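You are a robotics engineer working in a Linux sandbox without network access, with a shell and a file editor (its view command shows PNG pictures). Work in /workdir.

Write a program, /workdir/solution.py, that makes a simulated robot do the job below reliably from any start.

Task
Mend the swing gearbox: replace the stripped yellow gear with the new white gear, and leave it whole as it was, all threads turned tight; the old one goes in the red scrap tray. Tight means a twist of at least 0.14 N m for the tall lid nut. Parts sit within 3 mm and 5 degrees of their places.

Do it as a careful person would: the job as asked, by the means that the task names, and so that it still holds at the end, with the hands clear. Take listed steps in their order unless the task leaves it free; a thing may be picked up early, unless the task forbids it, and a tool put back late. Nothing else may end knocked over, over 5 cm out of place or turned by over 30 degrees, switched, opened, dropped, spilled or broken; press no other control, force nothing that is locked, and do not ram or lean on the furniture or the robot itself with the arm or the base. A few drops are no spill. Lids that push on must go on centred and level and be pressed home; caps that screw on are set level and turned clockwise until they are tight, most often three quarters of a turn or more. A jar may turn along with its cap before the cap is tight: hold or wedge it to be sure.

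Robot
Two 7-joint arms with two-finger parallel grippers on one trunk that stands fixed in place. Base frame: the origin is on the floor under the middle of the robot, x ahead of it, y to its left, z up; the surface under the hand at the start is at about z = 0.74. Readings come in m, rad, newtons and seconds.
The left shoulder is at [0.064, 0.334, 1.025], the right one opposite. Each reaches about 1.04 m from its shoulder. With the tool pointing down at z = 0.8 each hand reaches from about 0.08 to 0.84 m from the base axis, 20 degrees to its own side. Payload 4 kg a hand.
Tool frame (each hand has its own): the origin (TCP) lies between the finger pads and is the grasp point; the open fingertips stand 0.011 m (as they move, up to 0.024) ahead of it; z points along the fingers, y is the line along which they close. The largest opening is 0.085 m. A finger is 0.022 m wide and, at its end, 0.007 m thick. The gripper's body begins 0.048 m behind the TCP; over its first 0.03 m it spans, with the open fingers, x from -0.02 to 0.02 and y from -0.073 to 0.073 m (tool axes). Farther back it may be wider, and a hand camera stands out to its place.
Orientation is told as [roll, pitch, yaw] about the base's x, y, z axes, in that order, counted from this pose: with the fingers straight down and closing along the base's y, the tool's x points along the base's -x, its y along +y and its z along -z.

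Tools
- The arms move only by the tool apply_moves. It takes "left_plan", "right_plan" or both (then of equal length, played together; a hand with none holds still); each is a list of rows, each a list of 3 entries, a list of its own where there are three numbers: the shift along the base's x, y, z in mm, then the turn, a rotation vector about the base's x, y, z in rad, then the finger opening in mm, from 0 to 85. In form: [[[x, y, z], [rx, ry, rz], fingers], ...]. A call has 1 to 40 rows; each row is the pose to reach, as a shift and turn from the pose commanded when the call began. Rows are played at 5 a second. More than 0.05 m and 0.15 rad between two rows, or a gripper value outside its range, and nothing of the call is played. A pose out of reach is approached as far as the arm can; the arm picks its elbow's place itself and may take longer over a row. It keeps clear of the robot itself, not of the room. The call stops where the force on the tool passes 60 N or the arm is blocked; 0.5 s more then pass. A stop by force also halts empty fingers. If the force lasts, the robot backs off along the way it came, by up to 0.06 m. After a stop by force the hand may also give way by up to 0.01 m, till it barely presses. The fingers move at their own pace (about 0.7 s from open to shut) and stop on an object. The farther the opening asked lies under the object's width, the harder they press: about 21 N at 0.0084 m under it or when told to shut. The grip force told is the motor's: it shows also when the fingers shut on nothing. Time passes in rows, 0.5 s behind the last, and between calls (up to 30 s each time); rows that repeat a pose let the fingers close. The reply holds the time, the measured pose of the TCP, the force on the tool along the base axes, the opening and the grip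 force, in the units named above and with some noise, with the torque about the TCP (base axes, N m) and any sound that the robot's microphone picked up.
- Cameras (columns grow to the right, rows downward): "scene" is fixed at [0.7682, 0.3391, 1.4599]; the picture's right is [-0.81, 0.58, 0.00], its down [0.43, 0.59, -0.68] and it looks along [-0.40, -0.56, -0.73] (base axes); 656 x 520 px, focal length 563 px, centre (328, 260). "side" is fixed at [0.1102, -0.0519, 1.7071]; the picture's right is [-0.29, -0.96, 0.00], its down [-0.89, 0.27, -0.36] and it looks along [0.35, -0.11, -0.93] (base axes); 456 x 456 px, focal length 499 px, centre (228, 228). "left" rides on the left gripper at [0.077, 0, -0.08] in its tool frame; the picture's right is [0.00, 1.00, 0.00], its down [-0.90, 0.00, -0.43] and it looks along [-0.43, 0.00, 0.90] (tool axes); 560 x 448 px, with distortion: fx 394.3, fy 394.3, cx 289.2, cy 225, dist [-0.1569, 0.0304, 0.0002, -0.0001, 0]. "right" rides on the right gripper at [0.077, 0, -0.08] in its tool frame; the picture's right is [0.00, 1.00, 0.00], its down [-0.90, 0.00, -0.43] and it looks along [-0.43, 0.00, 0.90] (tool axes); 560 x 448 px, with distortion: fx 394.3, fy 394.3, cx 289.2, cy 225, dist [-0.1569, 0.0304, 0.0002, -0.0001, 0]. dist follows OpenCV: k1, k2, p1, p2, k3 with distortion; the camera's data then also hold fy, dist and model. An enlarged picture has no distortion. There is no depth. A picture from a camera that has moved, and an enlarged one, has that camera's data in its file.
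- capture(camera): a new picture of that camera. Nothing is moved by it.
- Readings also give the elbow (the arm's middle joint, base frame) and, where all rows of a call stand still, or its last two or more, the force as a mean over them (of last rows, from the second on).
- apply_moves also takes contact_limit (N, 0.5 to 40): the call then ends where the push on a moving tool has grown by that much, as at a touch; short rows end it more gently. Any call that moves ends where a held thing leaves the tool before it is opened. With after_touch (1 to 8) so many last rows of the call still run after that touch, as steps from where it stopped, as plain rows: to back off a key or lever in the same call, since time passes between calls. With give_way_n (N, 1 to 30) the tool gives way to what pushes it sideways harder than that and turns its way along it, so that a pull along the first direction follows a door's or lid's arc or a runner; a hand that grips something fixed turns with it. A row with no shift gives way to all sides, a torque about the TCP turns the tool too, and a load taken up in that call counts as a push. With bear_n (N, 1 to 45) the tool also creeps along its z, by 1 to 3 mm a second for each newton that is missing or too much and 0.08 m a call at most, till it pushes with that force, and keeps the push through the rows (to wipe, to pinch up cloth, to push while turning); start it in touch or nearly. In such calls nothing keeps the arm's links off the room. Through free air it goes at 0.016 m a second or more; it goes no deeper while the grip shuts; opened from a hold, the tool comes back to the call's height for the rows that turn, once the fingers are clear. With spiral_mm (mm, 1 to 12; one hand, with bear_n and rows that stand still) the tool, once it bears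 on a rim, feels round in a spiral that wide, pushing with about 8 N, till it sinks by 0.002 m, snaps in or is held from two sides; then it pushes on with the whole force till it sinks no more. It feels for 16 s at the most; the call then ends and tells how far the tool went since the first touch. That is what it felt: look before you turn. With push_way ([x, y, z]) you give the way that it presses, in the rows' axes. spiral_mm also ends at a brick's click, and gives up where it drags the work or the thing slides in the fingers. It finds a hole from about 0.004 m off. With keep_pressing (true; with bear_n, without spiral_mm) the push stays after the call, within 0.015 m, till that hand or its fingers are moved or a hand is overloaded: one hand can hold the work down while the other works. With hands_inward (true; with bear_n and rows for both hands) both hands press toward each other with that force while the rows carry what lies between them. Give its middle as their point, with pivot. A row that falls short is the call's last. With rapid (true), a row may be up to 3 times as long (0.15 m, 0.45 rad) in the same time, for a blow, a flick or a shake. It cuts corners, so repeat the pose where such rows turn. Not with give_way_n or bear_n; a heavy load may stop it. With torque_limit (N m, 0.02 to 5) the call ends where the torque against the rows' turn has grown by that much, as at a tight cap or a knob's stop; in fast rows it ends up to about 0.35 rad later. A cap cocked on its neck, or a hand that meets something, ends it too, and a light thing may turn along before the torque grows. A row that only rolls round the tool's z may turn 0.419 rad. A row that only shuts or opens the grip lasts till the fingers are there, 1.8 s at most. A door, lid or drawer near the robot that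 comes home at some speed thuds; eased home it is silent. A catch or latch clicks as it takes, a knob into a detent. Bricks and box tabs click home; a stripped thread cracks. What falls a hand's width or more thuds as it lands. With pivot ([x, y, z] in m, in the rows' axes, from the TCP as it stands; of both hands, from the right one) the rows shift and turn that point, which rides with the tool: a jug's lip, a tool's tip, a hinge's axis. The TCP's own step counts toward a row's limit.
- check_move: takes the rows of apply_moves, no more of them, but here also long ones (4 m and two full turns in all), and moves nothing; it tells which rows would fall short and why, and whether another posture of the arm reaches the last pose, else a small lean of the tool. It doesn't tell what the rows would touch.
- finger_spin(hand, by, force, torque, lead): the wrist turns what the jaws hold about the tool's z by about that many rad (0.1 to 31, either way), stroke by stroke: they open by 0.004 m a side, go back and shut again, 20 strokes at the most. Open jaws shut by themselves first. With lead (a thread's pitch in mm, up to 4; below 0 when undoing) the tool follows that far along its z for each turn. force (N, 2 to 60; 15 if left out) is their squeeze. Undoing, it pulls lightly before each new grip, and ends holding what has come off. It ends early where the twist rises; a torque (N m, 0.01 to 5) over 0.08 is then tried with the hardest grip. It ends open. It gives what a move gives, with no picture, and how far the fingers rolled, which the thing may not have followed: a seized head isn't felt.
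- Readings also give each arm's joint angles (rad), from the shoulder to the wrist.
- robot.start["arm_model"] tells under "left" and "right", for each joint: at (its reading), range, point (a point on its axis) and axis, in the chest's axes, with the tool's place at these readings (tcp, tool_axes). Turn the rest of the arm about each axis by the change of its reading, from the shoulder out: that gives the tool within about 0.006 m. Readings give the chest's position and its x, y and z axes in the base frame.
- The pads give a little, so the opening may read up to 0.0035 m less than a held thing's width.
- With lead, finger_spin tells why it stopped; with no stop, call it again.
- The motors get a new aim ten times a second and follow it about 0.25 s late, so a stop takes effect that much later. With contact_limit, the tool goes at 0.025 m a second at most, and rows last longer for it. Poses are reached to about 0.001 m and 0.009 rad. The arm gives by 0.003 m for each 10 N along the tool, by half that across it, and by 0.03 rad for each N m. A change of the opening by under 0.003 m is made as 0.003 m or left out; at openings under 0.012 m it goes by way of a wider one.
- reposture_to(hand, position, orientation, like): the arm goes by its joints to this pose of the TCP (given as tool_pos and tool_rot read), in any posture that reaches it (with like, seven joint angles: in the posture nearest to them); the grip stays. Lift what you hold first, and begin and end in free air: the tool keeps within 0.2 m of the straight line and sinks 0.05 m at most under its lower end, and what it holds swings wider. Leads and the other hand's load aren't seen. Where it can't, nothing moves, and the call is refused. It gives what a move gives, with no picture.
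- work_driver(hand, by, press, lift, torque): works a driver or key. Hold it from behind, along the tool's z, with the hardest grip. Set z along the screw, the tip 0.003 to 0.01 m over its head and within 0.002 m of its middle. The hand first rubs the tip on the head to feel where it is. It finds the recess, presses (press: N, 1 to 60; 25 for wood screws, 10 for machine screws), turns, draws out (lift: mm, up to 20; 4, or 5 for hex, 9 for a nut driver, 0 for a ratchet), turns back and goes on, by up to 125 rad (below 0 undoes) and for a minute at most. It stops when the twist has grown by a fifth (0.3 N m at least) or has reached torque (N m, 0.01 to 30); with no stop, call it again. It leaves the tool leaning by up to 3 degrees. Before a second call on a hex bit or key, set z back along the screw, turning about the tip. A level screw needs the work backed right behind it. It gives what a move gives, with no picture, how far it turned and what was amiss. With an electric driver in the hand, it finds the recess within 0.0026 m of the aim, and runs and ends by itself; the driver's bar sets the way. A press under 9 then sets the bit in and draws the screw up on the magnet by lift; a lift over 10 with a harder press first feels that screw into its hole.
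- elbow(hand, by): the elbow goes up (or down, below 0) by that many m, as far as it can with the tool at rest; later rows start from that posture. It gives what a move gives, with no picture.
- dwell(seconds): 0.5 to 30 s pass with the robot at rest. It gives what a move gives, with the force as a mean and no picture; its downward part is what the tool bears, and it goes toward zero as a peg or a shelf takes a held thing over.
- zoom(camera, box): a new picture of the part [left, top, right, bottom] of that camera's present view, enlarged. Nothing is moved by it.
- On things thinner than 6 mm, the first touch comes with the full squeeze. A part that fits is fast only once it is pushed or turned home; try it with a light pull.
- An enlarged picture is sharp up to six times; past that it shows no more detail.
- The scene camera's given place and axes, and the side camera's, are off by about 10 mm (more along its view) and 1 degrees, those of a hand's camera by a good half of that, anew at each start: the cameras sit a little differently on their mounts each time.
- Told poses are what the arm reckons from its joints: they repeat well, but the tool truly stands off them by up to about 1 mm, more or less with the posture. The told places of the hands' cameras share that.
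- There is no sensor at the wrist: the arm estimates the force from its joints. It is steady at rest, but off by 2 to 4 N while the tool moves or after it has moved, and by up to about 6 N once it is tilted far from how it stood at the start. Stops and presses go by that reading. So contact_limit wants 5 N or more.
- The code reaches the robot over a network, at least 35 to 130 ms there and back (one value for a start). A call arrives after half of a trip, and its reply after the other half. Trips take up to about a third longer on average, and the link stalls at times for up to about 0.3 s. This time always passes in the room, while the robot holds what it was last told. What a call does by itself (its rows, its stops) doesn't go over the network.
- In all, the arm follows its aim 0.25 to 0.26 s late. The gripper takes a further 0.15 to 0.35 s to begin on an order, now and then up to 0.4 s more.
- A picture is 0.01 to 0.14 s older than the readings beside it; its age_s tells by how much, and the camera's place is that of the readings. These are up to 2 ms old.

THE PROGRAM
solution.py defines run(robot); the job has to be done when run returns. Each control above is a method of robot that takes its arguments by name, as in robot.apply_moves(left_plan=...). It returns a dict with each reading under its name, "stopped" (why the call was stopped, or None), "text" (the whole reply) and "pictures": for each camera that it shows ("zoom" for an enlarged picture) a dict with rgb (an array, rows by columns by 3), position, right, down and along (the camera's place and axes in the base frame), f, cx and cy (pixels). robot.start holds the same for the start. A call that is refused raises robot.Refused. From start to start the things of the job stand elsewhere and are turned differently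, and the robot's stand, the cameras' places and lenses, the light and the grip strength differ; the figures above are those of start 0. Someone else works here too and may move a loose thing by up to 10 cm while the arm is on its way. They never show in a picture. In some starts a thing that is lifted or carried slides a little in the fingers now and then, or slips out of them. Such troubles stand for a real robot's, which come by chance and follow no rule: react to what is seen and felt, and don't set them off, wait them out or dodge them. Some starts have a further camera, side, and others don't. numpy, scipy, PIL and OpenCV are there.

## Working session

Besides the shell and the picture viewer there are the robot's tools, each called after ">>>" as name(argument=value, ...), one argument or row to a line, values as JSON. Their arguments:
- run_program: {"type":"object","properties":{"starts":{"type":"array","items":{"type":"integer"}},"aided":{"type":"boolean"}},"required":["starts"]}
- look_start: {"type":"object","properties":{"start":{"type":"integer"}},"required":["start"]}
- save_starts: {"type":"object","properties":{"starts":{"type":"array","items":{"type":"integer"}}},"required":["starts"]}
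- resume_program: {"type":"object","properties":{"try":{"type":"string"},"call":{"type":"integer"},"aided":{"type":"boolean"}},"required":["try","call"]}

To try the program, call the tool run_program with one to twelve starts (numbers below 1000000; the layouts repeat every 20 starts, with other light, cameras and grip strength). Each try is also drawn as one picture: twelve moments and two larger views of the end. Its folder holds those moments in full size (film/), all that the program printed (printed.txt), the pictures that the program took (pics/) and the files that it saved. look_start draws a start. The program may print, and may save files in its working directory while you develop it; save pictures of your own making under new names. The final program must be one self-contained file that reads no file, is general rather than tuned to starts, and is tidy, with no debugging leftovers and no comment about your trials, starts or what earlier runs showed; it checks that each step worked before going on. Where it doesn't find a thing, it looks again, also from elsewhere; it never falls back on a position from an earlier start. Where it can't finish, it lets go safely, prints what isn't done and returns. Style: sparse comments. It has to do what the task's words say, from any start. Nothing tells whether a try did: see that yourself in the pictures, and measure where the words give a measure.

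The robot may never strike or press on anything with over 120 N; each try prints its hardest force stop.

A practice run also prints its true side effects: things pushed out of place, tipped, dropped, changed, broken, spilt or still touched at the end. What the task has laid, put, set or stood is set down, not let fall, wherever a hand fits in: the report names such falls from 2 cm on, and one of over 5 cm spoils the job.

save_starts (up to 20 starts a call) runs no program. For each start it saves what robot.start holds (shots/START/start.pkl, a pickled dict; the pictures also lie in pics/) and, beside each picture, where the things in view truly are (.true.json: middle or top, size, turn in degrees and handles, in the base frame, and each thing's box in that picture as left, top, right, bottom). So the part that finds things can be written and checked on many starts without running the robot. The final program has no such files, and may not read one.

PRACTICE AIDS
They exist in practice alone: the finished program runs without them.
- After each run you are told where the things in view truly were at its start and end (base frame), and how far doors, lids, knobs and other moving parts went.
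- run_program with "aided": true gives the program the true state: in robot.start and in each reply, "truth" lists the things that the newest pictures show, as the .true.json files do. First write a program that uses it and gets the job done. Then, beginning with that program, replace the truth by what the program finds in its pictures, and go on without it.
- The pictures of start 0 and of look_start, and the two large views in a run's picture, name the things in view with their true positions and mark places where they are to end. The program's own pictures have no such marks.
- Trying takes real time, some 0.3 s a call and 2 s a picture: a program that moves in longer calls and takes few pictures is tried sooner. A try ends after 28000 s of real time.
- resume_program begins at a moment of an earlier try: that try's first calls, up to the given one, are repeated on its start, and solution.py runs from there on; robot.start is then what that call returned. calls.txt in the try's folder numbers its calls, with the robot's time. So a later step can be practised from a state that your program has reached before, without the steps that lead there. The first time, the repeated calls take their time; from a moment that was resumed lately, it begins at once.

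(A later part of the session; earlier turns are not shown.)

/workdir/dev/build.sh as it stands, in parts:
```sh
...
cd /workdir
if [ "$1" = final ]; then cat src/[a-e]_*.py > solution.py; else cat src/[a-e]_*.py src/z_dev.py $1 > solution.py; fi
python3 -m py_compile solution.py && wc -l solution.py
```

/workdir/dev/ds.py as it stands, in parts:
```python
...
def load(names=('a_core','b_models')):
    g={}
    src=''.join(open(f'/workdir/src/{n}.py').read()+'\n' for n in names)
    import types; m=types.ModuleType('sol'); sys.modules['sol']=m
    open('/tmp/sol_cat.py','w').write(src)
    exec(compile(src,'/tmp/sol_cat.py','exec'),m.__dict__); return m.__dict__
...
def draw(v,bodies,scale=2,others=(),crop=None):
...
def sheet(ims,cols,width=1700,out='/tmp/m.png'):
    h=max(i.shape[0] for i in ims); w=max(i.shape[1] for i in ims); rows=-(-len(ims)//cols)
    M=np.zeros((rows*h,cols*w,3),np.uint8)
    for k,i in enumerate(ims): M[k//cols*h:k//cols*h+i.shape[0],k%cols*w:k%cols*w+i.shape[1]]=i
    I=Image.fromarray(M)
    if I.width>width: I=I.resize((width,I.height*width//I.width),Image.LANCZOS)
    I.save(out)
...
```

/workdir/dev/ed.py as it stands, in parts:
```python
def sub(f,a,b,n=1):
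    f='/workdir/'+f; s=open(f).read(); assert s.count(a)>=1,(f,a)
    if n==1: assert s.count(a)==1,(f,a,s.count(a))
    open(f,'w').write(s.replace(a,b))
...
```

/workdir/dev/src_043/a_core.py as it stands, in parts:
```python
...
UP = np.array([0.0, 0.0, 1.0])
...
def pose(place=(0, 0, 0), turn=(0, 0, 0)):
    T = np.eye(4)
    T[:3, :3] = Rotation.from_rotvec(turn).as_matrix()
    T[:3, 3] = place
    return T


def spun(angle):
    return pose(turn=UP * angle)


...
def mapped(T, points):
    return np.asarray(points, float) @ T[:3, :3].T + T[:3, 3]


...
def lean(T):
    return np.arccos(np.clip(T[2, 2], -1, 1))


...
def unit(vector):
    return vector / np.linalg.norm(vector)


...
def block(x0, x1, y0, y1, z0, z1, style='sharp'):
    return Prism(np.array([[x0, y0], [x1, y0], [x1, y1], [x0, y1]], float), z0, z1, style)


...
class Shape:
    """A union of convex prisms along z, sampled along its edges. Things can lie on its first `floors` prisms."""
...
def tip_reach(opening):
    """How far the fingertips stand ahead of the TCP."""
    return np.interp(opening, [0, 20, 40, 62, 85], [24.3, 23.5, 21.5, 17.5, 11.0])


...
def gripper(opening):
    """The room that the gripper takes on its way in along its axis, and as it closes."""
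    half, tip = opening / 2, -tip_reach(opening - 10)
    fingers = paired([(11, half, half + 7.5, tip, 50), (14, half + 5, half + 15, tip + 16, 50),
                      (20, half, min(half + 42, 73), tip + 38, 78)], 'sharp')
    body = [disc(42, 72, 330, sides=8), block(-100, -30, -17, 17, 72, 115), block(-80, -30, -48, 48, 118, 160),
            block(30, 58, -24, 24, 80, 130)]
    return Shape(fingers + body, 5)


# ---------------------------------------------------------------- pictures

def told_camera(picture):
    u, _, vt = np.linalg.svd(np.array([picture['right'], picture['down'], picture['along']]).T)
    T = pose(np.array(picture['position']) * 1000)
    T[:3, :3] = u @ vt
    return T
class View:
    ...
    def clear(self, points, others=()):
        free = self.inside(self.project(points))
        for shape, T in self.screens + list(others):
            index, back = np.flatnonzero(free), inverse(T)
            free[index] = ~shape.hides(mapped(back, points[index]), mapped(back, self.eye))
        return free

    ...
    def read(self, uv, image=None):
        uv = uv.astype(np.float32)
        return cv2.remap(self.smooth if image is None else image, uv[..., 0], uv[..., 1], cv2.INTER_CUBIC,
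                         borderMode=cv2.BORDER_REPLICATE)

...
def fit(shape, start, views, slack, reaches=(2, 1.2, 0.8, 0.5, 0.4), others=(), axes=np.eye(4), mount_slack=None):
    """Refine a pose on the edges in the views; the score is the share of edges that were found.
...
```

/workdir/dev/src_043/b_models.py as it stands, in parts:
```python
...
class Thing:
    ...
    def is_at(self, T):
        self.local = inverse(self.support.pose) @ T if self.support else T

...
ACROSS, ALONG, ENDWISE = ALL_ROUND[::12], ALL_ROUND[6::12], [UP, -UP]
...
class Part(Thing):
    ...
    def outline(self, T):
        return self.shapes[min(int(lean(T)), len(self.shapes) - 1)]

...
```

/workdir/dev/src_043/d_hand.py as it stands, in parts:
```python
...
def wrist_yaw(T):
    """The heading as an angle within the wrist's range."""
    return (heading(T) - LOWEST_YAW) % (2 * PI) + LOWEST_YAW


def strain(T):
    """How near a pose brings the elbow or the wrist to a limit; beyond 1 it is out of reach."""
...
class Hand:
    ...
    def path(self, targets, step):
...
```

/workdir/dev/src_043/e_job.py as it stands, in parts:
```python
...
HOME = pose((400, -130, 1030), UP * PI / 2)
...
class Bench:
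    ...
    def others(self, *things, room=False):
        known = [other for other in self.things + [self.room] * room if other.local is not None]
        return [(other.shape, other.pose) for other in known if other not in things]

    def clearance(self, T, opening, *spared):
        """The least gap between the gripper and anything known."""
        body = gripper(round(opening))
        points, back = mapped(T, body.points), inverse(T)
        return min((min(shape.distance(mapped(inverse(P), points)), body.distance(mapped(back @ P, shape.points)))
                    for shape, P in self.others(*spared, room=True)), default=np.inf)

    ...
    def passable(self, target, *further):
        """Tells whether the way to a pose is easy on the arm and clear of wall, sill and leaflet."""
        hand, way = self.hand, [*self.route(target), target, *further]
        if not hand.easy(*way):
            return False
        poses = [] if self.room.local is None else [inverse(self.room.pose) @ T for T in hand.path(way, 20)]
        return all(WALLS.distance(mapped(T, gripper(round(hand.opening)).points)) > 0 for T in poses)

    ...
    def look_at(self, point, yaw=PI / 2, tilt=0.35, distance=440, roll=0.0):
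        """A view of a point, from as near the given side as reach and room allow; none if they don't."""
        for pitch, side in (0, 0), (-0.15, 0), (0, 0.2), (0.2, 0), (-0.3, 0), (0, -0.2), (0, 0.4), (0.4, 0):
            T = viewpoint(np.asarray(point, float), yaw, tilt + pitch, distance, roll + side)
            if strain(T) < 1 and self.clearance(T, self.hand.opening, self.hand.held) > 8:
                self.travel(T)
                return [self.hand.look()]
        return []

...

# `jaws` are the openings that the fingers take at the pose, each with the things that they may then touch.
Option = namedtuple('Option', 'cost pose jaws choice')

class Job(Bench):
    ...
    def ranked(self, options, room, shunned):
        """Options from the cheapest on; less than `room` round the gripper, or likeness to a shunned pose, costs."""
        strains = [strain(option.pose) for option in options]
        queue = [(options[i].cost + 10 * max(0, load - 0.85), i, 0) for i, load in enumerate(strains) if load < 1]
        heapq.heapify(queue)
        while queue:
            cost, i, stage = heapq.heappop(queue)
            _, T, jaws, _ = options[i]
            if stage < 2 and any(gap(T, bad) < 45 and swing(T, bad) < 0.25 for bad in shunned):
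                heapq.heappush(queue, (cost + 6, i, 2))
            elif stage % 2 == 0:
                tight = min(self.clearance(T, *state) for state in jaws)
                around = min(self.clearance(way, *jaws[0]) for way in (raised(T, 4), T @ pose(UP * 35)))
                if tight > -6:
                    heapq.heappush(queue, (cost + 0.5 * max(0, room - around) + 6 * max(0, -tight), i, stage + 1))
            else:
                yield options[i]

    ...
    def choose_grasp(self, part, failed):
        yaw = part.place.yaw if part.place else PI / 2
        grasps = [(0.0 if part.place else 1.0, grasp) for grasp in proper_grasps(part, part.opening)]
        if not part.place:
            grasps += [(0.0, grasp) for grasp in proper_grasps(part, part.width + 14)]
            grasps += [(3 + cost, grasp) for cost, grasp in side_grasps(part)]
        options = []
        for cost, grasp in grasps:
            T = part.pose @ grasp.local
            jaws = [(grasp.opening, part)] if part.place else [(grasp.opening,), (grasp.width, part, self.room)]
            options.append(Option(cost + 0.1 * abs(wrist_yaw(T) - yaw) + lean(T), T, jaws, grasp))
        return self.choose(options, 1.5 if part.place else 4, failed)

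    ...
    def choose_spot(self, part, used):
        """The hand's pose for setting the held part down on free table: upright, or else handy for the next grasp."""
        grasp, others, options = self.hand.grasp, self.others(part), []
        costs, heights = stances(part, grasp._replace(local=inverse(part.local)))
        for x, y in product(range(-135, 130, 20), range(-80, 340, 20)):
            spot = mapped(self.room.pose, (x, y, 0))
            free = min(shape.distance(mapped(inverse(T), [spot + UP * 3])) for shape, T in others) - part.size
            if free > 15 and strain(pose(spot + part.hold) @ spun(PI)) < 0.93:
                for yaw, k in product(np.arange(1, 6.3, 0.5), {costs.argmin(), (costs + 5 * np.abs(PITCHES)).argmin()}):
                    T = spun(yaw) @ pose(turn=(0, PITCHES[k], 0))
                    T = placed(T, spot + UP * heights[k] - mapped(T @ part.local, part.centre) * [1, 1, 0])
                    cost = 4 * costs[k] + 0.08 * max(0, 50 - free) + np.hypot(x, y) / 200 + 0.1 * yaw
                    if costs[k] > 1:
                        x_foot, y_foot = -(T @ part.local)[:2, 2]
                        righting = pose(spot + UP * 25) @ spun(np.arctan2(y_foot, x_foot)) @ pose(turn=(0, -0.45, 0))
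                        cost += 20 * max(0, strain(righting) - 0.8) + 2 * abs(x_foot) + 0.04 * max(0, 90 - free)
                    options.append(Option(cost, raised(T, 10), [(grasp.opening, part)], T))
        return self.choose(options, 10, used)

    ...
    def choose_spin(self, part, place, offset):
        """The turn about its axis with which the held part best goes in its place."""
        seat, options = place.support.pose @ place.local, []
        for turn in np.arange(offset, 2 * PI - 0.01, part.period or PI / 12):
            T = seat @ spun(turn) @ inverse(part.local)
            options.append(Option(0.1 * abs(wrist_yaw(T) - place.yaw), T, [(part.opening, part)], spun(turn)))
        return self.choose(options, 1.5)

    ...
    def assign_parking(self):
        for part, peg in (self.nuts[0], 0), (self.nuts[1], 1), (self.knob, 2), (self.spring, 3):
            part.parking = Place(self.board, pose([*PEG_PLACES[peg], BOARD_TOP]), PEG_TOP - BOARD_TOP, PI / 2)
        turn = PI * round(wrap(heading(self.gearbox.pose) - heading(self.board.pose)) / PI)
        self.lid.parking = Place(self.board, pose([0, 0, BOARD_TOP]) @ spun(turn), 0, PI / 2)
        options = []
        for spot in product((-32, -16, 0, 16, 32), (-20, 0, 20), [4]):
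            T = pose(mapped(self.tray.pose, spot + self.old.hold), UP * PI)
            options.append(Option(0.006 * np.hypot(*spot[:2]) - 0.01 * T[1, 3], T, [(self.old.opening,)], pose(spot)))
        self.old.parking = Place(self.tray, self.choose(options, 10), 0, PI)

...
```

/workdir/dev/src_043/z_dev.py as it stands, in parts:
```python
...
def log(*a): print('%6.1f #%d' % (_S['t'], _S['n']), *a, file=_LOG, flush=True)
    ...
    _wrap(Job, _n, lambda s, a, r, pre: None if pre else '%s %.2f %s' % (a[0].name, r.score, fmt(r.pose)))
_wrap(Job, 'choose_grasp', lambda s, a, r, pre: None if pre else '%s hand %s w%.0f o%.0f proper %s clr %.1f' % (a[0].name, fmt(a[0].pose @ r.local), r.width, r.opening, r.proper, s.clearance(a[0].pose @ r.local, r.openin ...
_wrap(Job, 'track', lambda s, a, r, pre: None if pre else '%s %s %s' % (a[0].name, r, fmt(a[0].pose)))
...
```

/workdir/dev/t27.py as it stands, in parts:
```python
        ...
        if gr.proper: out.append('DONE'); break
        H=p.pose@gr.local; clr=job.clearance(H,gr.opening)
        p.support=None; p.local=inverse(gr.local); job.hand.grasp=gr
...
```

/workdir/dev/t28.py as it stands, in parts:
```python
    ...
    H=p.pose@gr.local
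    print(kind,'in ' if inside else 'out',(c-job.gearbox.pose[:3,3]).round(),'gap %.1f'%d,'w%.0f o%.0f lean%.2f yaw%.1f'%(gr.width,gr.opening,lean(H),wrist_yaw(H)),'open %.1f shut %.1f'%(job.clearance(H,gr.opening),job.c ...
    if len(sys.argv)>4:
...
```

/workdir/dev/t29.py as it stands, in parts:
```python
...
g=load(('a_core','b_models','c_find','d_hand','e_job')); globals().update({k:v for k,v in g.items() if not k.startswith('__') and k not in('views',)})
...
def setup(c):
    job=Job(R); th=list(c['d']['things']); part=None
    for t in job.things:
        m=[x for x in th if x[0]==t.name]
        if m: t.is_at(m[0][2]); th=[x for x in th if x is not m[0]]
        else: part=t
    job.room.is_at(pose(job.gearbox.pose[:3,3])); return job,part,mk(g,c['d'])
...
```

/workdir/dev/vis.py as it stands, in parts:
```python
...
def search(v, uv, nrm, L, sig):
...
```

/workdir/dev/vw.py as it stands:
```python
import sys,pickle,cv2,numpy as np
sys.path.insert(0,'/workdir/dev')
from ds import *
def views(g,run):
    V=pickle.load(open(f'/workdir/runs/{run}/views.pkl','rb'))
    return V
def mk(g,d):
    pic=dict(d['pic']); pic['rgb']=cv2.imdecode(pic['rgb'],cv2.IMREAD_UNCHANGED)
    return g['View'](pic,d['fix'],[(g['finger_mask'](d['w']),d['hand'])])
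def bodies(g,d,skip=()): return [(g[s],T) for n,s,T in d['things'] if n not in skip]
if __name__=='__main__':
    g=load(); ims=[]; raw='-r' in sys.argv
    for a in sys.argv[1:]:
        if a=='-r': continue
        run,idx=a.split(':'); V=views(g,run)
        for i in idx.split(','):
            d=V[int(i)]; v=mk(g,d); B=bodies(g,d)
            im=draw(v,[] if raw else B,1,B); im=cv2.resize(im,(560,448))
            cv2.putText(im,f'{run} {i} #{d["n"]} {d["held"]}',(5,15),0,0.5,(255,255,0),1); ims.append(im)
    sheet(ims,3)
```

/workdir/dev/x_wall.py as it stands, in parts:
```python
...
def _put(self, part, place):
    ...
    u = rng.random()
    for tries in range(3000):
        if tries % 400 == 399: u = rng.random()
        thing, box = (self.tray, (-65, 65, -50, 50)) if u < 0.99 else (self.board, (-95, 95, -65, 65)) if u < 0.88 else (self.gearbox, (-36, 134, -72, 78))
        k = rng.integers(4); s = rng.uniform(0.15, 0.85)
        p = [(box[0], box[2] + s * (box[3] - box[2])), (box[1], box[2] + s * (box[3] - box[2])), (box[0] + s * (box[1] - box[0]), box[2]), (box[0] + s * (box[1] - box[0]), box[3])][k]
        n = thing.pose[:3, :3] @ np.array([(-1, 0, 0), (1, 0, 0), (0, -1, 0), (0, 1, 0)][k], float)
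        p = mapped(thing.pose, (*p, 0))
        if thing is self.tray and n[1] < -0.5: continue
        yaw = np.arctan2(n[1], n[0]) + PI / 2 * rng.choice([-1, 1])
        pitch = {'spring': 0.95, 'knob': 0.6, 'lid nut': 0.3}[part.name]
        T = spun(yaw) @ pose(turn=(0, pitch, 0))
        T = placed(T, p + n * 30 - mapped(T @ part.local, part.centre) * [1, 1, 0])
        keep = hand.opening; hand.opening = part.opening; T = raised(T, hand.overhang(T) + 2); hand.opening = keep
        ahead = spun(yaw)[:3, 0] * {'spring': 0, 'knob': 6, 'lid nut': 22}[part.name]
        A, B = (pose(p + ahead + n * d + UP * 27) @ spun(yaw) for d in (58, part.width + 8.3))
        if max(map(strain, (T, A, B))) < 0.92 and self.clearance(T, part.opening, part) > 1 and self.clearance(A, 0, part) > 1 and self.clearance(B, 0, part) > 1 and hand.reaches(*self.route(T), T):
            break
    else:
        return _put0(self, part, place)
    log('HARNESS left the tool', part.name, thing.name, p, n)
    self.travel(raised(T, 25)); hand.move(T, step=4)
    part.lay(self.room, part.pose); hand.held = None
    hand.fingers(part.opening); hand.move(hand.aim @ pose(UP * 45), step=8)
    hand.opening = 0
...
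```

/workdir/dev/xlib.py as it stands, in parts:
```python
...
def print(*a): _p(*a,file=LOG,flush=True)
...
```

>>> run_program(
  starts=[141,144,147,156],
  aided=true,
)

```text
start 141: the program ran to its end; ended at 1744 s after 806 calls; force stops 0; side effects: none; picture: runs/043_start141/film.png
truly, at the start (base frame, m): new white gear middle [0.489, 0.003, 0.757], turned 14.0 degrees; gearbox lid middle [0.39, -0.157, 0.816], turned -90.0 degrees; tall lid nut middle [0.39, -0.108, 0.822], turned -90.0 degrees; tall lid nut middle [0.39, -0.206, 0.822], turned -90.0 degrees; blue swing knob middle [0.39, -0.15, 0.851], turned -90.0 degrees; scrap top [0.461, -0.374, 0.744], turned -56.0 degrees; table fan motor middle [0.439, -0.147, 0.795], turned -90.0 degrees; gearbox leaflet middle [0.725, -0.201, 0.873], turned -90.0 degrees; red scrap tray middle [0.461, -0.374, 0.754], turned -56.0 degrees; gearbox parts board middle [0.445, 0.107, 0.75], turned -115.0 degrees
truly, at the end (base frame, m): black crank gear middle [0.39, -0.177, 0.8], turned -90.0 degrees; new white gear middle [0.274, -0.13, 0.75], turned -116.0 degrees; clutch spring middle [0.374, 0.102, 0.758], turned -85.0 degrees; gearbox lid middle [0.442, 0.101, 0.77], turned -115.0 degrees; tall lid nut middle [0.429, -0.321, 0.748], turned -47.0 degrees; tall lid nut middle [0.482, 0.043, 0.772], turned -60.0 degrees; blue swing knob middle [0.404, 0.165, 0.764], turned -176.0 degrees; stripped yellow gear middle [0.39, -0.15, 0.802], turned -90.0 degrees; scrap top [0.459, -0.373, 0.744], turned -56.0 degrees; table fan motor middle [0.439, -0.147, 0.795], turned -90.0 degrees; gearbox parts board middle [0.445, 0.107, 0.75], turned -115.0 degrees; red scrap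 tray middle [0.459, -0.373, 0.754], turned -56.0 degrees; gearbox leaflet middle [0.725, -0.201, 0.873], turned -90.0 degrees; red work shorts middle [0.437, 0.395, 0.767], its own corners (two of the hem, then the upper outer ends) [[0.48, 0.357, 0.741], [0.475, 0.484, 0.741], [0.478, 0.425, 0.753], [0.526, 0.395, 0.741]], the middle of its top edge [0.461, 0.536, 0.774], 24% lying open
FAILED lid nut the lid nut was not found
Stopped: harness done. Not done: take off the old gear, fit the new gear, fit the spring, fit the lid, fit the lid nut, fit the lid nut, fit the knob
t=1744 elbow -0.44 calls 806

start 144: the program ran to its end; ended at 1962 s after 912 calls; force stops 0; side effects: none; picture: runs/043_start144/film.png
truly, at the start (base frame, m): new white gear middle [0.251, 0.055, 0.757], turned 151.0 degrees; gearbox lid middle [0.39, -0.157, 0.816], turned -90.0 degrees; tall lid nut middle [0.39, -0.108, 0.822], turned -90.0 degrees; tall lid nut middle [0.39, -0.206, 0.822], turned -90.0 degrees; blue swing knob middle [0.39, -0.15, 0.851], turned -90.0 degrees; scrap top [0.349, -0.318, 0.744], turned -117.0 degrees; gearbox parts board middle [0.36, 0.067, 0.75], turned -102.0 degrees; table fan motor middle [0.439, -0.147, 0.795], turned -90.0 degrees; red scrap tray middle [0.349, -0.318, 0.754], turned -117.0 degrees; gearbox leaflet middle [0.71, -0.158, 0.873], turned -92.0 degrees
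truly, at the end (base frame, m): black crank gear middle [0.39, -0.177, 0.8], turned -90.0 degrees; new white gear middle [0.276, -0.15, 0.75], turned 94.0 degrees; gearbox lid middle [0.36, 0.059, 0.77], turned -101.0 degrees; tall lid nut middle [0.429, 0.096, 0.772], turned 108.0 degrees; tall lid nut middle [0.413, 0.013, 0.772], turned -60.0 degrees; blue swing knob middle [0.305, 0.111, 0.764], turned -178.0 degrees; stripped yellow gear middle [0.39, -0.15, 0.802], turned -90.0 degrees; scrap top [0.35, -0.325, 0.744], turned -109.0 degrees; table fan motor middle [0.439, -0.147, 0.795], turned -90.0 degrees; red scrap tray middle [0.35, -0.325, 0.754], turned -109.0 degrees; gearbox parts board middle [0.36, 0.066, 0.75], turned -101.0 degrees; gearbox leaflet middle [0.71, -0.158, 0.873], turned -92.0 degrees; red work shorts middle [0.437, 0.395, 0.767], its own corners (two of the hem, then the upper outer ends) [[0.48, 0.357, 0.741], [0.475, 0.484, 0.741], [0.477, 0.425, 0.753], [0.526, 0.395, 0.741]], the middle of its top edge [0.461, 0.536, 0.774], 24% lying open
FAILED spring harness cap
Stopped: harness done. Not done: take off the old gear, fit the new gear, fit the spring, fit the lid, fit the lid nut, fit the lid nut, fit the knob
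t=1962 elbow -0.45 calls 912

start 147: the program ran to its end; ended at 747 s after 328 calls; force stops 0; side effects: none; picture: runs/043_start147/film.png
truly, at the start (base frame, m): new white gear middle [0.311, -0.121, 0.75], turned -99.0 degrees; gearbox lid middle [0.39, -0.157, 0.816], turned -90.0 degrees; tall lid nut middle [0.39, -0.108, 0.822], turned -90.0 degrees; tall lid nut middle [0.39, -0.206, 0.822], turned -90.0 degrees; blue swing knob middle [0.39, -0.15, 0.851], turned -90.0 degrees; scrap top [0.396, -0.326, 0.744], turned -127.0 degrees; red scrap tray middle [0.396, -0.326, 0.754], turned -127.0 degrees; table fan motor middle [0.439, -0.147, 0.795], turned -90.0 degrees; gearbox parts board middle [0.355, 0.035, 0.75], turned -90.0 degrees
truly, at the end (base frame, m): black crank gear middle [0.39, -0.177, 0.8], turned -90.0 degrees; new white gear middle [0.311, -0.121, 0.75], turned -99.0 degrees; clutch spring middle [0.293, 0.001, 0.758], turned -90.0 degrees; gearbox lid middle [0.355, 0.028, 0.77], turned -90.0 degrees; tall lid nut middle [0.418, 0.077, 0.772], turned 74.0 degrees; tall lid nut middle [0.417, -0.006, 0.772], turned -140.0 degrees; blue swing knob middle [0.294, 0.069, 0.764], turned 180.0 degrees; stripped yellow gear middle [0.39, -0.15, 0.802], turned -90.0 degrees; scrap top [0.394, -0.329, 0.744], turned -127.0 degrees; table fan motor middle [0.439, -0.147, 0.795], turned -90.0 degrees; gearbox parts board middle [0.355, 0.035, 0.75], turned -90.0 degrees; red scrap tray middle [0.394, -0.329, 0.754], turned -127.0 degrees; gearbox leaflet middle [0.731, -0.103, 0.873], turned -92.0 degrees; red work shorts middle [0.437, 0.395, 0.767], its own corners (two of the hem, then the upper outer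 ends) [[0.48, 0.357, 0.741], [0.475, 0.484, 0.741], [0.477, 0.425, 0.753], [0.526, 0.395, 0.741]], the middle of its top edge [0.461, 0.536, 0.774], 24% lying open
Stopped: harness done. Not done: take off the old gear, fit the new gear, fit the spring, fit the lid, fit the lid nut, fit the lid nut, fit the knob
t=747 elbow -0.38 calls 328

start 156: the program ran to its end; ended at 1233 s after 497 calls; force stops 0; side effects: none; picture: runs/043_start156/film.png
truly, at the start (base frame, m): new white gear middle [0.405, 0.055, 0.762], turned -49.0 degrees; gearbox lid middle [0.39, -0.157, 0.816], turned -90.0 degrees; tall lid nut middle [0.39, -0.108, 0.822], turned -90.0 degrees; tall lid nut middle [0.39, -0.206, 0.822], turned -90.0 degrees; blue swing knob middle [0.39, -0.15, 0.851], turned -90.0 degrees; scrap top [0.413, -0.321, 0.744], turned -108.0 degrees; red scrap tray middle [0.413, -0.321, 0.754], turned -108.0 degrees; gearbox parts board middle [0.359, 0.085, 0.75], turned -102.0 degrees; table fan motor middle [0.439, -0.147, 0.795], turned -90.0 degrees; gearbox leaflet middle [0.65, -0.065, 0.873], turned -90.0 degrees
truly, at the end (base frame, m): black crank gear middle [0.39, -0.177, 0.8], turned -90.0 degrees; new white gear middle [0.275, -0.15, 0.75], turned -60.0 degrees; clutch spring middle [0.292, 0.065, 0.758], turned 77.0 degrees; gearbox lid middle [0.358, 0.078, 0.77], turned -102.0 degrees; tall lid nut middle [0.425, -0.161, 0.756], turned 169.0 degrees; tall lid nut middle [0.411, 0.031, 0.772], turned -63.0 degrees; blue swing knob middle [0.306, 0.132, 0.764], turned 171.0 degrees; stripped yellow gear middle [0.39, -0.15, 0.802], turned -90.0 degrees; scrap top [0.413, -0.321, 0.744], turned -108.0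 degrees; table fan motor middle [0.439, -0.147, 0.795], turned -90.0 degrees; gearbox leaflet middle [0.65, -0.065, 0.873], turned -90.0 degrees; red scrap tray middle [0.413, -0.321, 0.754], turned -108.0 degrees; gearbox parts board middle [0.359, 0.085, 0.75], turned -102.0 degrees; red work shorts middle [0.437, 0.395, 0.767], its own corners (two of the hem, then the upper outer ends) [[0.48, 0.357, 0.741], [0.475, 0.484, 0.741], [0.477, 0.425, 0.753], [0.526, 0.395, 0.741]], the middle of its top edge [0.461, 0.536, 0.774], 24% lying open
FAILED lid nut a place is out of reach
Stopped: harness done. Not done: take off the old gear, fit the new gear, fit the spring, fit the lid, fit the lid nut, fit the lid nut, fit the knob
t=1233 elbow -0.36 calls 497
```

```bash
cd /workdir; python3 dev/dg.py 043 | sed -E 's/#[0-9]+ weak [a-z ]+0.00 None; //g; s/ r\[[^]]*\]//g; s/#[0-9]+ repost; //g; s/ +/ /g; s/lid nut/nut/g; s/proper False //g' | cut -c1-1300; grep -h "HARNESS left" runs/043*/log.txt | cut -c1-100
```

```text
043_start141 
 #42 grasp new gear clr 0.8; #124 DROP[take nut]; #140 seek nut; #176 found [ 444.76 -312.74 746.19]; #177 grasp nut clr 0.5; #187 grip nut NO; #187 seek nut; #202 weak nut 0.04 [ 392.2; #234 weak nut 0.43 [ 445.7; #361 found [ 444.82 -312.38 746.61]; #362 grasp nut clr -0.9; #373 grip nut NO; #373 seek nut; #388 weak nut 0.04 [ 392.2; #434 weak nut 0.43 [ 444.2; #544 found [ 444.5 -311.1 746.85]; #545 grasp nut clr 0.2; #555 grip nut NO; #555 seek nut; #603 weak nut 0.44 [ 444.2; #708 weak nut 0.00 None
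043_start144 
 #42 check; #92 spiral[knob][-2.1, -1.7, 0.0]; #128 DROP[take nut]; #141 seek nut; #174 found [ 415.4 -358.98 745.92]; #175 grasp nut clr -0.8; #184 grip nut NO; #184 seek nut; #199 weak nut 0.35 [ 414.2; #241 weak nut 0.38 [ 414.8; #258 weak nut 0.44 [ 416.0; #274 weak nut 0.41 [ 415.9; #295 weak nut 0.36 [ 414.8; #310 weak nut 0.39 [ 414.8; #332 found [ 416.5 -360.37 745.66]; #333 grasp nut clr -1.4; #342 grip nut NO; #342 seek nut; #357 weak nut 0.40 [ 417.2; #390 weak nut 0.36 [ 415.9; #411 weak nut 0.44 [ 417.2; #444 weak nut 0.39 [ 416.3; #464 weak nut 0.39 [ 416.1; #479 weak nut 0.40 [ 417.2; #501 found [ 417.66 -360.74 745.9 ]; #502 grasp nut clr 1.2; #511 lay_down nut; #518 seek nut; #530 found [252.32 -71.78 746.09]; #531 grasp nut clr 2.1; #539 lay_down nut; #546 seek nut; #561 found [255.63 -69.71 740.71]; #653 DROP[take spring]; #667 seek spring; #706 weak spring 0.43 [ 427.87; #706 found [ 427.87 -312.75 746.54]; #707 grasp spring clr 1.0; #719 grip spring NO; #719 seek spring; #740 weak spring 0.38 [ 426.22; #758 weak spring 0.11 [ 393.8 ; #766 found [ 386.7 -128.58 754.55]; #770 seek spring; #791 weak spring 0.41 [ 428.51; #803 weak spring 0.24 [350.9 1; #821 weak spring 0.22 [351.05 ; #839 weak spring 0.21 [347.59 ; #860 weak spring 0.38 [ 426.64; #899 weak sprin
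043_start147 
 #92 DROP[take nut]; #104 seek nut; #135 weak nut 0.42 [ 459.4; #135 found [ 459.49 -299.86 745.8 ]; #136 grasp nut clr 0.3; #146 lay_down nut; #153 seek nut; #165 found [ 272.35 -211.18 745.68]; #166 grasp nut clr 1.7; #174 lay_down nut; #181 seek nut; #196 weak nut 0.41 [ 275.4; #221 found [ 275.53 -190.4 739.99]
043_start156 
 #120 DROP[take nut]; #121 DROP[take nut]; #121 heard: thud stopped in row 14 ; #123 seek nut; #154 found [ 431.93 -180.03 754.76]; #158 seek nut; #186 weak nut 0.33 [ 432.6; #240 weak nut 0.30 [ 432.5; #255 weak nut 0.43 [ 432.2; #297 found [ 432.06 -179.92 753.47]; #374 DROP[put spring]; #374 heard: thud stopped in row 7 (; #376 seek spring; #412 found [295.07 109.45 759.16]; #413 grasp spring clr 1.3; #421 lay_down spring; #428 seek spring; #446 weak spring 0.44 [254.68 ; #446 found [254.68 -42.27 746.53]; #447 grasp spring clr 2.1; #455 lay_down spring; #462 seek spring; #476 found [291.25 -67.74 739.67]
 316.8 #124 HARNESS left the tool lid nut tray [ 441.47 -325.9   739.95] [-0.55  0.83  0.  ]
 303.0 #128 HARNESS left the tool lid nut tray [ 409.09 -343.81  739.85] [ 0.89 -0.45  0.  ]
1468.8 #653 HARNESS left the tool spring tray [ 418.48 -325.19  739.84] [ 0.94 -0.33  0.  ]
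 214.4 #92 HARNESS left the tool lid nut tray [ 446.05 -301.28  739.82] [ 0.6  0.8 -0. ]
 265.5 #120 HARNESS left the tool lid nut tray [ 478.88 -329.38  740.13] [ 0.95 -0.31 -0.  ]
```

```bash
cd /workdir; for r in 141:177:187 141:362:373 141:545:555 144:175:184 144:333:342 144:707:719; do IFS=: read s a b <<< "$r"; python3 - $s $a $b <<'E'
import sys,re
s,a,b=sys.argv[1],int(sys.argv[2]),int(sys.argv[3]); out=[]
for l in open(f'/workdir/runs/043_start{s}/log.txt'):
    m=re.match(r'\s*[\d.]+ #(\d+) (.*)',l)
    if m and a<=int(m.group(1))<=b:
        t=re.sub(r'\s+',' ',m.group(2))
        if 'choose_grasp' in t: out.append(t[t.index('hand'):])
        elif ' g2' in t or ' g1' in t or 'TOUCH' in t: out.append(re.search(r'w[\d.]+ g\d+',t).group(0)+(' TOUCH' if 'TOUCH' in t else ''))
print(s,out)
E
done; grep "TRUE red scrap\|TRUE tall" runs/043_start141/log.txt | tail -22 | cut -c1-100 | sed -E 's/ +/ /g' | tr '\n' ';'; python3 - <<'E'
import pickle,sys; sys.path.insert(0,'/workdir/dev')
from vw import *
V=pickle.load(open('/workdir/runs/043_start141/views.pkl','rb')); print([(i,d['n']) for i,d in enumerate(V) if 176<d['n']<190 or 362<d['n']<375 or 545<d['n']<557])
V=pickle.load(open('/workdir/runs/043_start144/views.pkl','rb')); print([(i,d['n']) for i,d in enumerate(V) if 175<d['n']<184 or 707<d['n']<719])
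E
```

```text
141 ['hand [ 416.31 -339.09 771.84] r[-0.194, 0.0, -2.525] w20 o34 proper False clr 0.5']
141 ['hand [ 421.54 -336.12 773.52] r[-0.284, -0.438, -2.513] w20 o34 proper False clr -0.9']
141 ['hand [ 414.92 -331.74 769.16] r[-0.012, -0.15, -2.539] w20 o34 proper False clr 0.2']
144 ['hand [ 425.97 -320.76 769.28] r[0.043, -0.3, -1.872] w20 o34 proper False clr -0.8']
144 ['hand [ 427.48 -321.01 770.12] r[-0.125, 0.597, 1.191] w20 o34 proper False clr -1.4']
144 ['hand [ 425.7 -324.45 766.82] r[0.105, 0.0, 1.206] w14 o28 proper False clr 1.0']
 896.8 #371 TRUE tall lid nut (0.39, -0.206, 0.822) -90.0 0; 896.8 #371 TRUE red scrap tray (0.46, -0.373, 0.754) -55.0 0; 898.6 #372 TRUE tall lid nut (0.429, -0.322, 0.748) -47.0 81;1240.3 #553 TRUE tall lid nut (0.429, -0.321, 0.748) -47.0 81;1240.3 #553 TRUE red scrap tray (0.459, -0.372, 0.754) -56.0 0;1241.7 #554 TRUE red scrap tray (0.459, -0.373, 0.754) -56.0 0;1562.3 #732 TRUE tall lid nut (0.39, -0.206, 0.823) -163.0 0;1579.9 #736 TRUE tall lid nut (0.39, -0.206, 0.823) 123.0 0;1597.5 #740 TRUE tall lid nut (0.39, -0.206, 0.824) 50.0 0;1598.9 #741 TRUE tall lid nut (0.429, -0.321, 0.748) -47.0 81;1615.3 #744 TRUE tall lid nut (0.39, -0.206, 0.825) -23.0 0;1633.1 #748 TRUE tall lid nut (0.39, -0.206, 0.825) -97.0 0;1650.9 #752 TRUE tall lid nut (0.39, -0.207, 0.825) -170.0 0;1652.7 #753 TRUE tall lid nut (0.429, -0.321, 0.748) -47.0 81;1652.7 #753 TRUE tall lid nut (0.389, -0.207, 0.83) -170.0 0;1654.7 #754 TRUE tall lid nut (0.389, -0.207, 0.856) -170.0 0;1661.7 #756 TRUE tall lid nut (0.482, 0.043, 0.893) -60.0 0;1666.7 #757 TRUE tall lid nut (0.429, -0.321, 0.748) -47.0 81;1666.7 #757 TRUE tall lid nut (0.482, 0.043, 0.792) -60.0 0;1668.5 #760 TRUE tall lid nut (0.482, 0.043, 0.787) -60.0 0;1671.1 #761 TRUE tall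 lid nut (0.482, 0.043, 0.772) -60.0 0;1673.0 #762 TRUE tall lid nut (0.429, -0.321, 0.748) -47.0 81;[(61, 181), (62, 182), (63, 189), (163, 367), (164, 368), (263, 549), (264, 550)]
[(60, 178), (61, 179), (306, 713), (307, 714)]
```

```bash
cd /workdir; grep -h "#18[3-7] " runs/043_start141/log.txt | grep -v "TRUE\|fit" | sed -E 's/ +/ /g' | cut -c1-200;  grep -h "#71[5-9] " runs/043_start144/log.txt | grep -v "TRUE\|fit" | sed -E 's/ +/ /g'| cut -c1-200; python3 dev/vw.py 043_start141:61,62,264 043_start144:60,61,307
```

```text
 445.0 #183 apply_ 2 [ 422. -345.5 806. ] [-0.208, 0.01, -2.524] F [-0.2 0.4 0. ] Tz 0.03 w34.0 g0 ey-0.37 sw113 q7 1.02
 447.4 #184 apply_ 9 {'contact_limit': 7} [ 417.6 -339.8 771.3] [-0.208, 0.01, -2.524] F [0.9 0.3 0.6] Tz 0.1 w34.0 g0 ey-0.37 sw109 q7 1.04
 453.1 #185 apply_ 2 [ 417.7 -339.8 771.8] [-0.204, 0.01, -2.524] F [ 1.3 -0.6 2.1] Tz 0.08 w22.4 g33 ey-0.37 sw109 q7 1.04
 454.6 #186 apply_ 2 [ 417.7 -339.8 771.8] [-0.204, 0.01, -2.524] F [ 1.2 -0.4 0.3] Tz 0.05 w33.5 g0 ey-0.37 sw109 q7 1.04
 455.9 #187 apply_ 4 [ 422. -345.6 806. ] [-0.204, 0.01, -2.524] F [ 0.4 0.9 -0.5] Tz -0.05 w33.5 g0 ey-0.37 sw111 q7 1.01
 455.9 #187 -> grip lid nut False [ 445.76 -312.74 746.05] r[0.939, -1.039, -0.076]
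 455.9 #187 seek lid nut
1577.4 #715 apply_ 2 [ 429.8 -324.9 801.4] [0.106, 0.014, 1.246] F [0.4 0.7 2. ] Tz 0.14 w28.0 g0 ey-0.30 sw25 q7 -1.70
1579.7 #716 apply_ 9 {'contact_limit': 7} [ 425.7 -323.9 766.1] [0.106, 0.014, 1.246] F [-0.2 -0.3 1.8] Tz 0.28 w28.0 g0 ey-0.31 sw23 q7 -1.68
1585.5 #717 apply_ 2 [ 426.3 -324. 767.7] [0.103, 0.012, 1.246] F [0. 0.5 6.1] Tz 0.15 w15.6 g39 ey-0.31 sw23 q7 -1.68
1586.9 #718 apply_ 2 [ 425.8 -324.1 766.7] [0.103, 0.012, 1.246] F [ 0.4 -0.2 2. ] Tz 0.18 w28.0 g0 ey-0.31 sw23 q7 -1.68
1588.3 #719 apply_ 4 [ 429.1 -324.5 802.2] [0.103, 0.012, 1.246] F [-0.3 0.3 0.9] Tz -0.01 w28.0 g0 ey-0.31 sw22 q7 -1.71
1588.3 #719 -> grip spring False [ 427.38 -312.89 746.26] r[1.403, -0.623, 0.101]
1588.3 #719 seek spring
```

View /tmp/m.png

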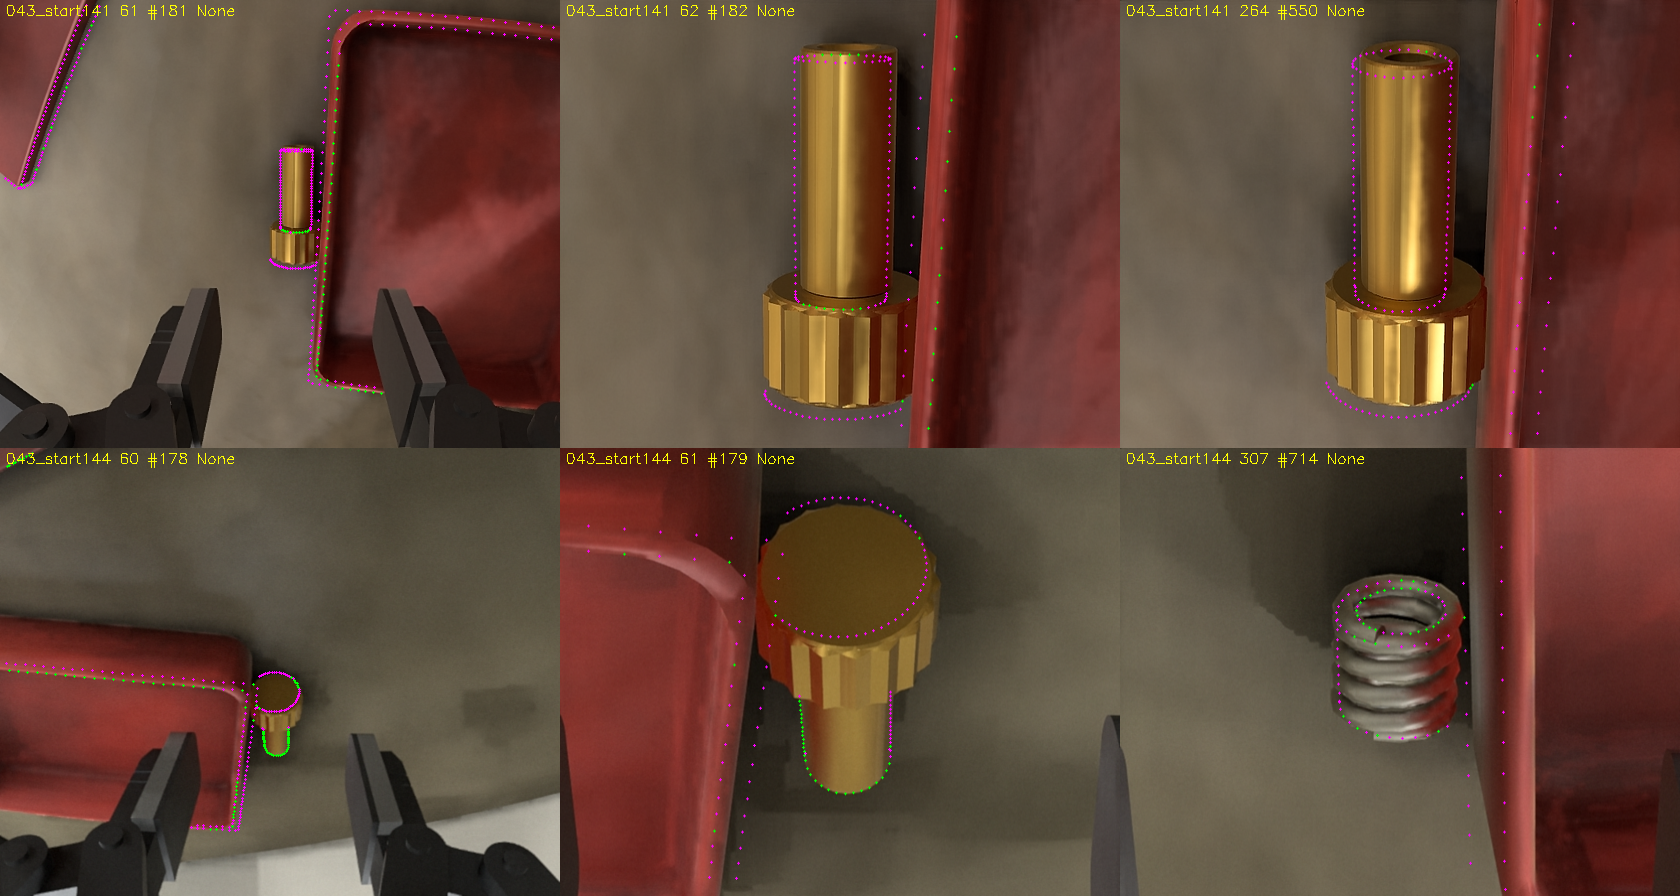

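```bash
cd /workdir; cat > dev/t33.py <<'E'
import sys; sys.path.insert(0,'/workdir/dev')
from t29 import *
g['Hand'].reaches=lambda s,*a: True
g['Job'].go_home=lambda s: None
np.set_printoptions(precision=1,suppress=True,linewidth=200)
for a in sys.argv[1:]:
    run,n,kind=a.split(':'); V=pickle.load(open(f'/workdir/runs/{run}/views.pkl','rb')); d=[d for d in V if d['n']>int(n)][0]
    job=Job(R); th=list(d['things']); job.hand.aim=job.hand.pose=HOME; job.hand.wrist=-1.7
    for t in job.things:
        m=[x for x in th if x[0]==t.name]; t.is_at(m[0][2]); th=[x for x in th if x is not m[0]]
    job.room.is_at(pose(job.gearbox.pose[:3,3])); p={'n':job.nuts[0],'m':job.nuts[1],'s':job.spring,'g':job.new,'k':job.knob}[kind]
    got={}
    ch=Job.choose
    def spy(s,options,room,failed=()): got['o']=options; return ch(s,options,room,failed)
    job.choose=lambda *a: spy(job,*a)
    t=time.time(); q=job.choose_grasp(p,[]); H=p.pose@q.local; t=time.time()-t
    print(a,'w%.1f o%.0f lean %.2f yaw %.2f'%(q.width,q.opening,lean(H),wrist_yaw(H)),'cost %.1f'%[o.cost for o in got['o'] if o.choice is q][0],[np.round(job.clearance(H,*s),1).item() for o in got['o'] if o.choice is q for s in o.jaws],'%.0fs'%t,flush=True)
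    if len(sys.argv)==2:
        rows=[(o.cost,o.choice.width,o.choice.opening,lean(o.pose)*10,wrist_yaw(o.pose),strain(o.pose)*10,*[job.clearance(o.pose,*s) for s in o.jaws],job.passable(o.pose@pose(UP*35),o.pose)) for o in got['o'] if abs(o.choice.width-p.pinches[-1].width)<.1]
        rows.sort(key=lambda r:r[0]+6*max(0,-min(r[6:-1]))); print(len(rows)); print(np.array(rows[:6]))
E
OMP_NUM_THREADS=1 python3 dev/t33.py 043_start141:545:n; OMP_NUM_THREADS=1 python3 dev/t33.py 043_start144:707:s; python3 -c "
import json,glob
f=glob.glob('/workdir/shots/1/pics/*scene.true.json')[0]; d=json.load(open(f)); print([t for t in (d if isinstance(d,list) else d.get('things',d)) if 'scrap' in str(t)])" | cut -c1-700
```

```text
043_start141:545:n w19.8 o26 lean 0.27 yaw 3.70 cost 12.1 [-1.4, -1.3] 20s
0
[]
043_start144:707:s w14.0 o28 lean 0.11 yaw 1.21 cost 6.3 [1.0, -2.5] 8s
112
[[12.2 13.5 27.5  0.2  2.8  4.6 -1.9 -1.7  1. ]
 [12.6 13.5 27.5  0.2  5.9  8.1 -1.9 -1.7  1. ]
 [12.7 13.5 27.5  0.2  2.8  4.6 -1.9 -1.7  1. ]
 [13.2 13.5 19.5  0.2  2.8  4.6 -1.8 -1.7  1. ]
 [13.  13.5 27.5  0.2  5.9  8.1 -1.9 -1.7  1. ]
 [13.6 13.5 19.5  0.2  5.9  8.1 -1.8 -1.7  1. ]]
[{'name': 'scrap', 'top': [0.461, -0.374, 0.744], 'size': [0.094, 0.124], 'yaw': -56.0}, {'name': 'red scrap tray', 'centre': [0.461, -0.374, 0.754], 'size': [0.1, 0.13, 0.028], 'yaw': -56.0, 'tilt': 0, 'foot_top_z': [0.74, 0.768], 'box': [326, 213, 420, 284]}]
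```

```bash
cd /workdir; python3 - <<'E'
import sys,re; sys.path.insert(0,'dev')
from ed import *
f='src/e_job.py'
sub('src/a_core.py',"""    return Shape(fingers + body, 5)
""","""    return Shape(fingers + body, 5)


@lru_cache(None)
def jaws(opening):
    \"\"\"The fingers and all that lies between them.\"\"\"
    half = opening / 2 + 7.5
    return Shape([block(-11, 11, -half, half, -tip_reach(opening - 10), 30)], 5)
""")
for x in 'src/d_hand.py',f:
    s=open(x).read(); s=re.sub(r'gripper\(round\(([a-z_.]+)\)\)',r'gripper(\1)',s); open(x,'w').write(s)
sub(f,'''    def clearance(self, T, opening, *spared):
        """The least gap between the gripper and anything known."""
        body = gripper(opening)
''','''    def clearance(self, T, body, *spared):
        """The least gap between a body that moves with the hand and anything known."""
''')
sub(f,"self.clearance(T, self.hand.opening, self.hand.held)","self.clearance(T, gripper(self.hand.opening), self.hand.held)")
sub(f,"""# `jaws` are the openings that the fingers take at the pose, each with the things that they may then touch.
Option = namedtuple('Option', 'cost pose jaws choice')""","""# `bodies` are the shapes that need room at the pose, each with the things that it may touch.
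Option = namedtuple('Option', 'cost pose bodies choice')""")
sub(f,"_, T, jaws, _ = options[i]","_, T, bodies, _ = options[i]")
sub(f,"min(self.clearance(T, *state) for state in jaws)","min(self.clearance(T, *body) for body in bodies)")
sub(f,"self.clearance(way, *jaws[0])","self.clearance(way, *bodies[0])")
sub(f,"""            T = part.pose @ grasp.local
            jaws = [(grasp.opening, part)] if part.place else [(grasp.opening,), (grasp.width, part, self.room)]
            options.append(Option(cost + 0.1 * abs(wrist_yaw(T) - yaw) + lean(T), T, jaws, grasp))""",
"""            T, body = part.pose @ grasp.local, gripper(grasp.opening)
            bodies = [(body, part)] if part.place else [(body,), (jaws(grasp.opening), part)]
            options.append(Option(cost + 0.1 * abs(wrist_yaw(T) - yaw) + lean(T), T, bodies, grasp))""")
sub(f,"[(grasp.opening, part)], T))","[(gripper(grasp.opening), part)], T))")
sub(f,"[(part.opening, part)], spun(turn)))","[(gripper(part.opening), part)], spun(turn)))")
sub(f,"""            options.append(Option(0.006 * np.hypot(*spot[:2]) - 0.01 * T[1, 3], T, [(self.old.opening,)], pose(spot)))""",
"""            cost = 0.006 * np.hypot(*spot[:2]) - 0.01 * T[1, 3]
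            options.append(Option(cost, T, [(gripper(self.old.opening),)], pose(spot)))""")
sub('src/d_hand.py',"""                continue
            frame = pose""","""                continue
            if pinch.ways is ENDWISE and abs(across[2]) < 0.25:
                across = unit(across * [1, 1, 0])
            frame = pose""")
sub('src/z_dev.py',"r.local, r.opening, *[a[0]]","r.local, gripper(r.opening), *[a[0]]")
sub('dev/t33.py',"o.jaws","o.bodies",2)
sub('dev/t27.py',"job.clearance(H,gr.opening)","job.clearance(H,gripper(gr.opening))")
sub('dev/t28.py',"job.clearance(H,gr.opening),job.clearance(H,gr.width,p,job.room)","job.clearance(H,gripper(gr.opening)),job.clearance(H,jaws(gr.opening),p)")
sub('dev/x_wall.py',"self.clearance(T, part.opening, part) > 1 and self.clearance(A, 0, part) > 1 and self.clearance(B, 0, part) > 1 and hand.reaches","self.clearance(T, gripper(part.opening), part) > 1 and self.clearance(A, gripper(0), part) > 1 and self.clearance(B, gripper(0), part) > 1 and self.passable(T) and hand.reaches")
E
awk 'length>120' src/[a-e]*.py; grep -n "round(" src/[de]*.py
(OMP_NUM_THREADS=1 python3 dev/t33.py 043_start141:177:n 043_start141:362:n 043_start141:545:n 043_start144:175:n 043_start144:333:n 043_start144:707:s 043_start147:136:n 042_start124:981:s >/tmp/a.txt 2>&1 &
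python3 - <<'E'
import sys; sys.path.insert(0,'/workdir/dev')
from t29 import *
ims=[]
for run,n in ('043_start144',766),('042_start124',1901),('042_start136',1286):
    V=pickle.load(open(f'/workdir/runs/{run}/views.pkl','rb'))
    l=[l for l in open(f'/workdir/runs/{run}/log.txt') if f'#{n} ' in l and '-> seek' in l][0]
    import re; p=np.array(re.search(r'\[(.*?)\]',l).group(1).split(),float); r=eval(re.search(r' r(\[.*?\])',l).group(1))
    T=pose(p)@spun(r[2])@pose(turn=(r[0],r[1],0))
    Z=[d for d in V if 'dist' not in d['pic'] and d['n']<=n][-3:]; job,part,_=setup(dict(d=Z[0])); O=job.others(part,room=True)
    for d in Z:
        v=mk(g,d); sh=part.outline(T); inner=mapped(T, part.centre + (sh.points[::3] - part.centre) * [0.7, 0.7, 0.85])
        print(run,d['n'],'shown %.2f edges %.2f'%(v.clear(inner,O).mean(),fit(sh,T,[v],[.3]*3+[1e-3]*3,(.7,.45),O).score))
        ims.append(cv2.resize(draw(v,[(sh,T)],1,O),(400,320)))
sheet(ims,3)
E
wait); cat /tmp/a.txt
```

```text
src/e_job.py:585:        turn = PI * round(wrap(heading(self.gearbox.pose) - heading(self.board.pose)) / PI)
043_start144 764 shown 0.00 edges 0.00
043_start144 765 shown 0.00 edges 0.00
043_start144 766 shown 0.26 edges 0.95
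042_start124 1899 shown 0.00 edges 0.00
042_start124 1900 shown 0.00 edges 0.00
042_start124 1901 shown 0.00 edges 0.00
042_start136 1284 shown 0.00 edges 0.00
042_start136 1285 shown 0.00 edges 0.00
042_start136 1286 shown 0.00 edges 0.00
043_start141:177:n w40.0 o54 lean 0.15 yaw 2.22 cost 12.2 [2.7, 2.7] 16s
043_start141:362:n w40.0 o54 lean 0.00 yaw 2.19 cost 11.8 [4.0, 4.0] 12s
043_start141:545:n w40.0 o54 lean 0.15 yaw 2.17 cost 11.0 [3.4, 3.4] 6s
043_start144:175:n w40.0 o54 lean 0.15 yaw 2.85 cost 12.3 [1.0, 1.5] 45s
043_start144:333:n w40.0 o54 lean 0.00 yaw 2.82 cost 11.8 [2.7, 2.7] 22s
043_start144:707:s w13.5 o28 lean 0.00 yaw 2.78 cost 12.2 [-1.9, 1.2] 8s
043_start147:136:n w40.0 o54 lean 0.15 yaw 4.15 cost 12.4 [1.7, 1.7] 48s
042_start124:981:s w13.5 o28 lean 0.00 yaw 2.74 cost 12.2 [-1.3, 1.5] 8s
```

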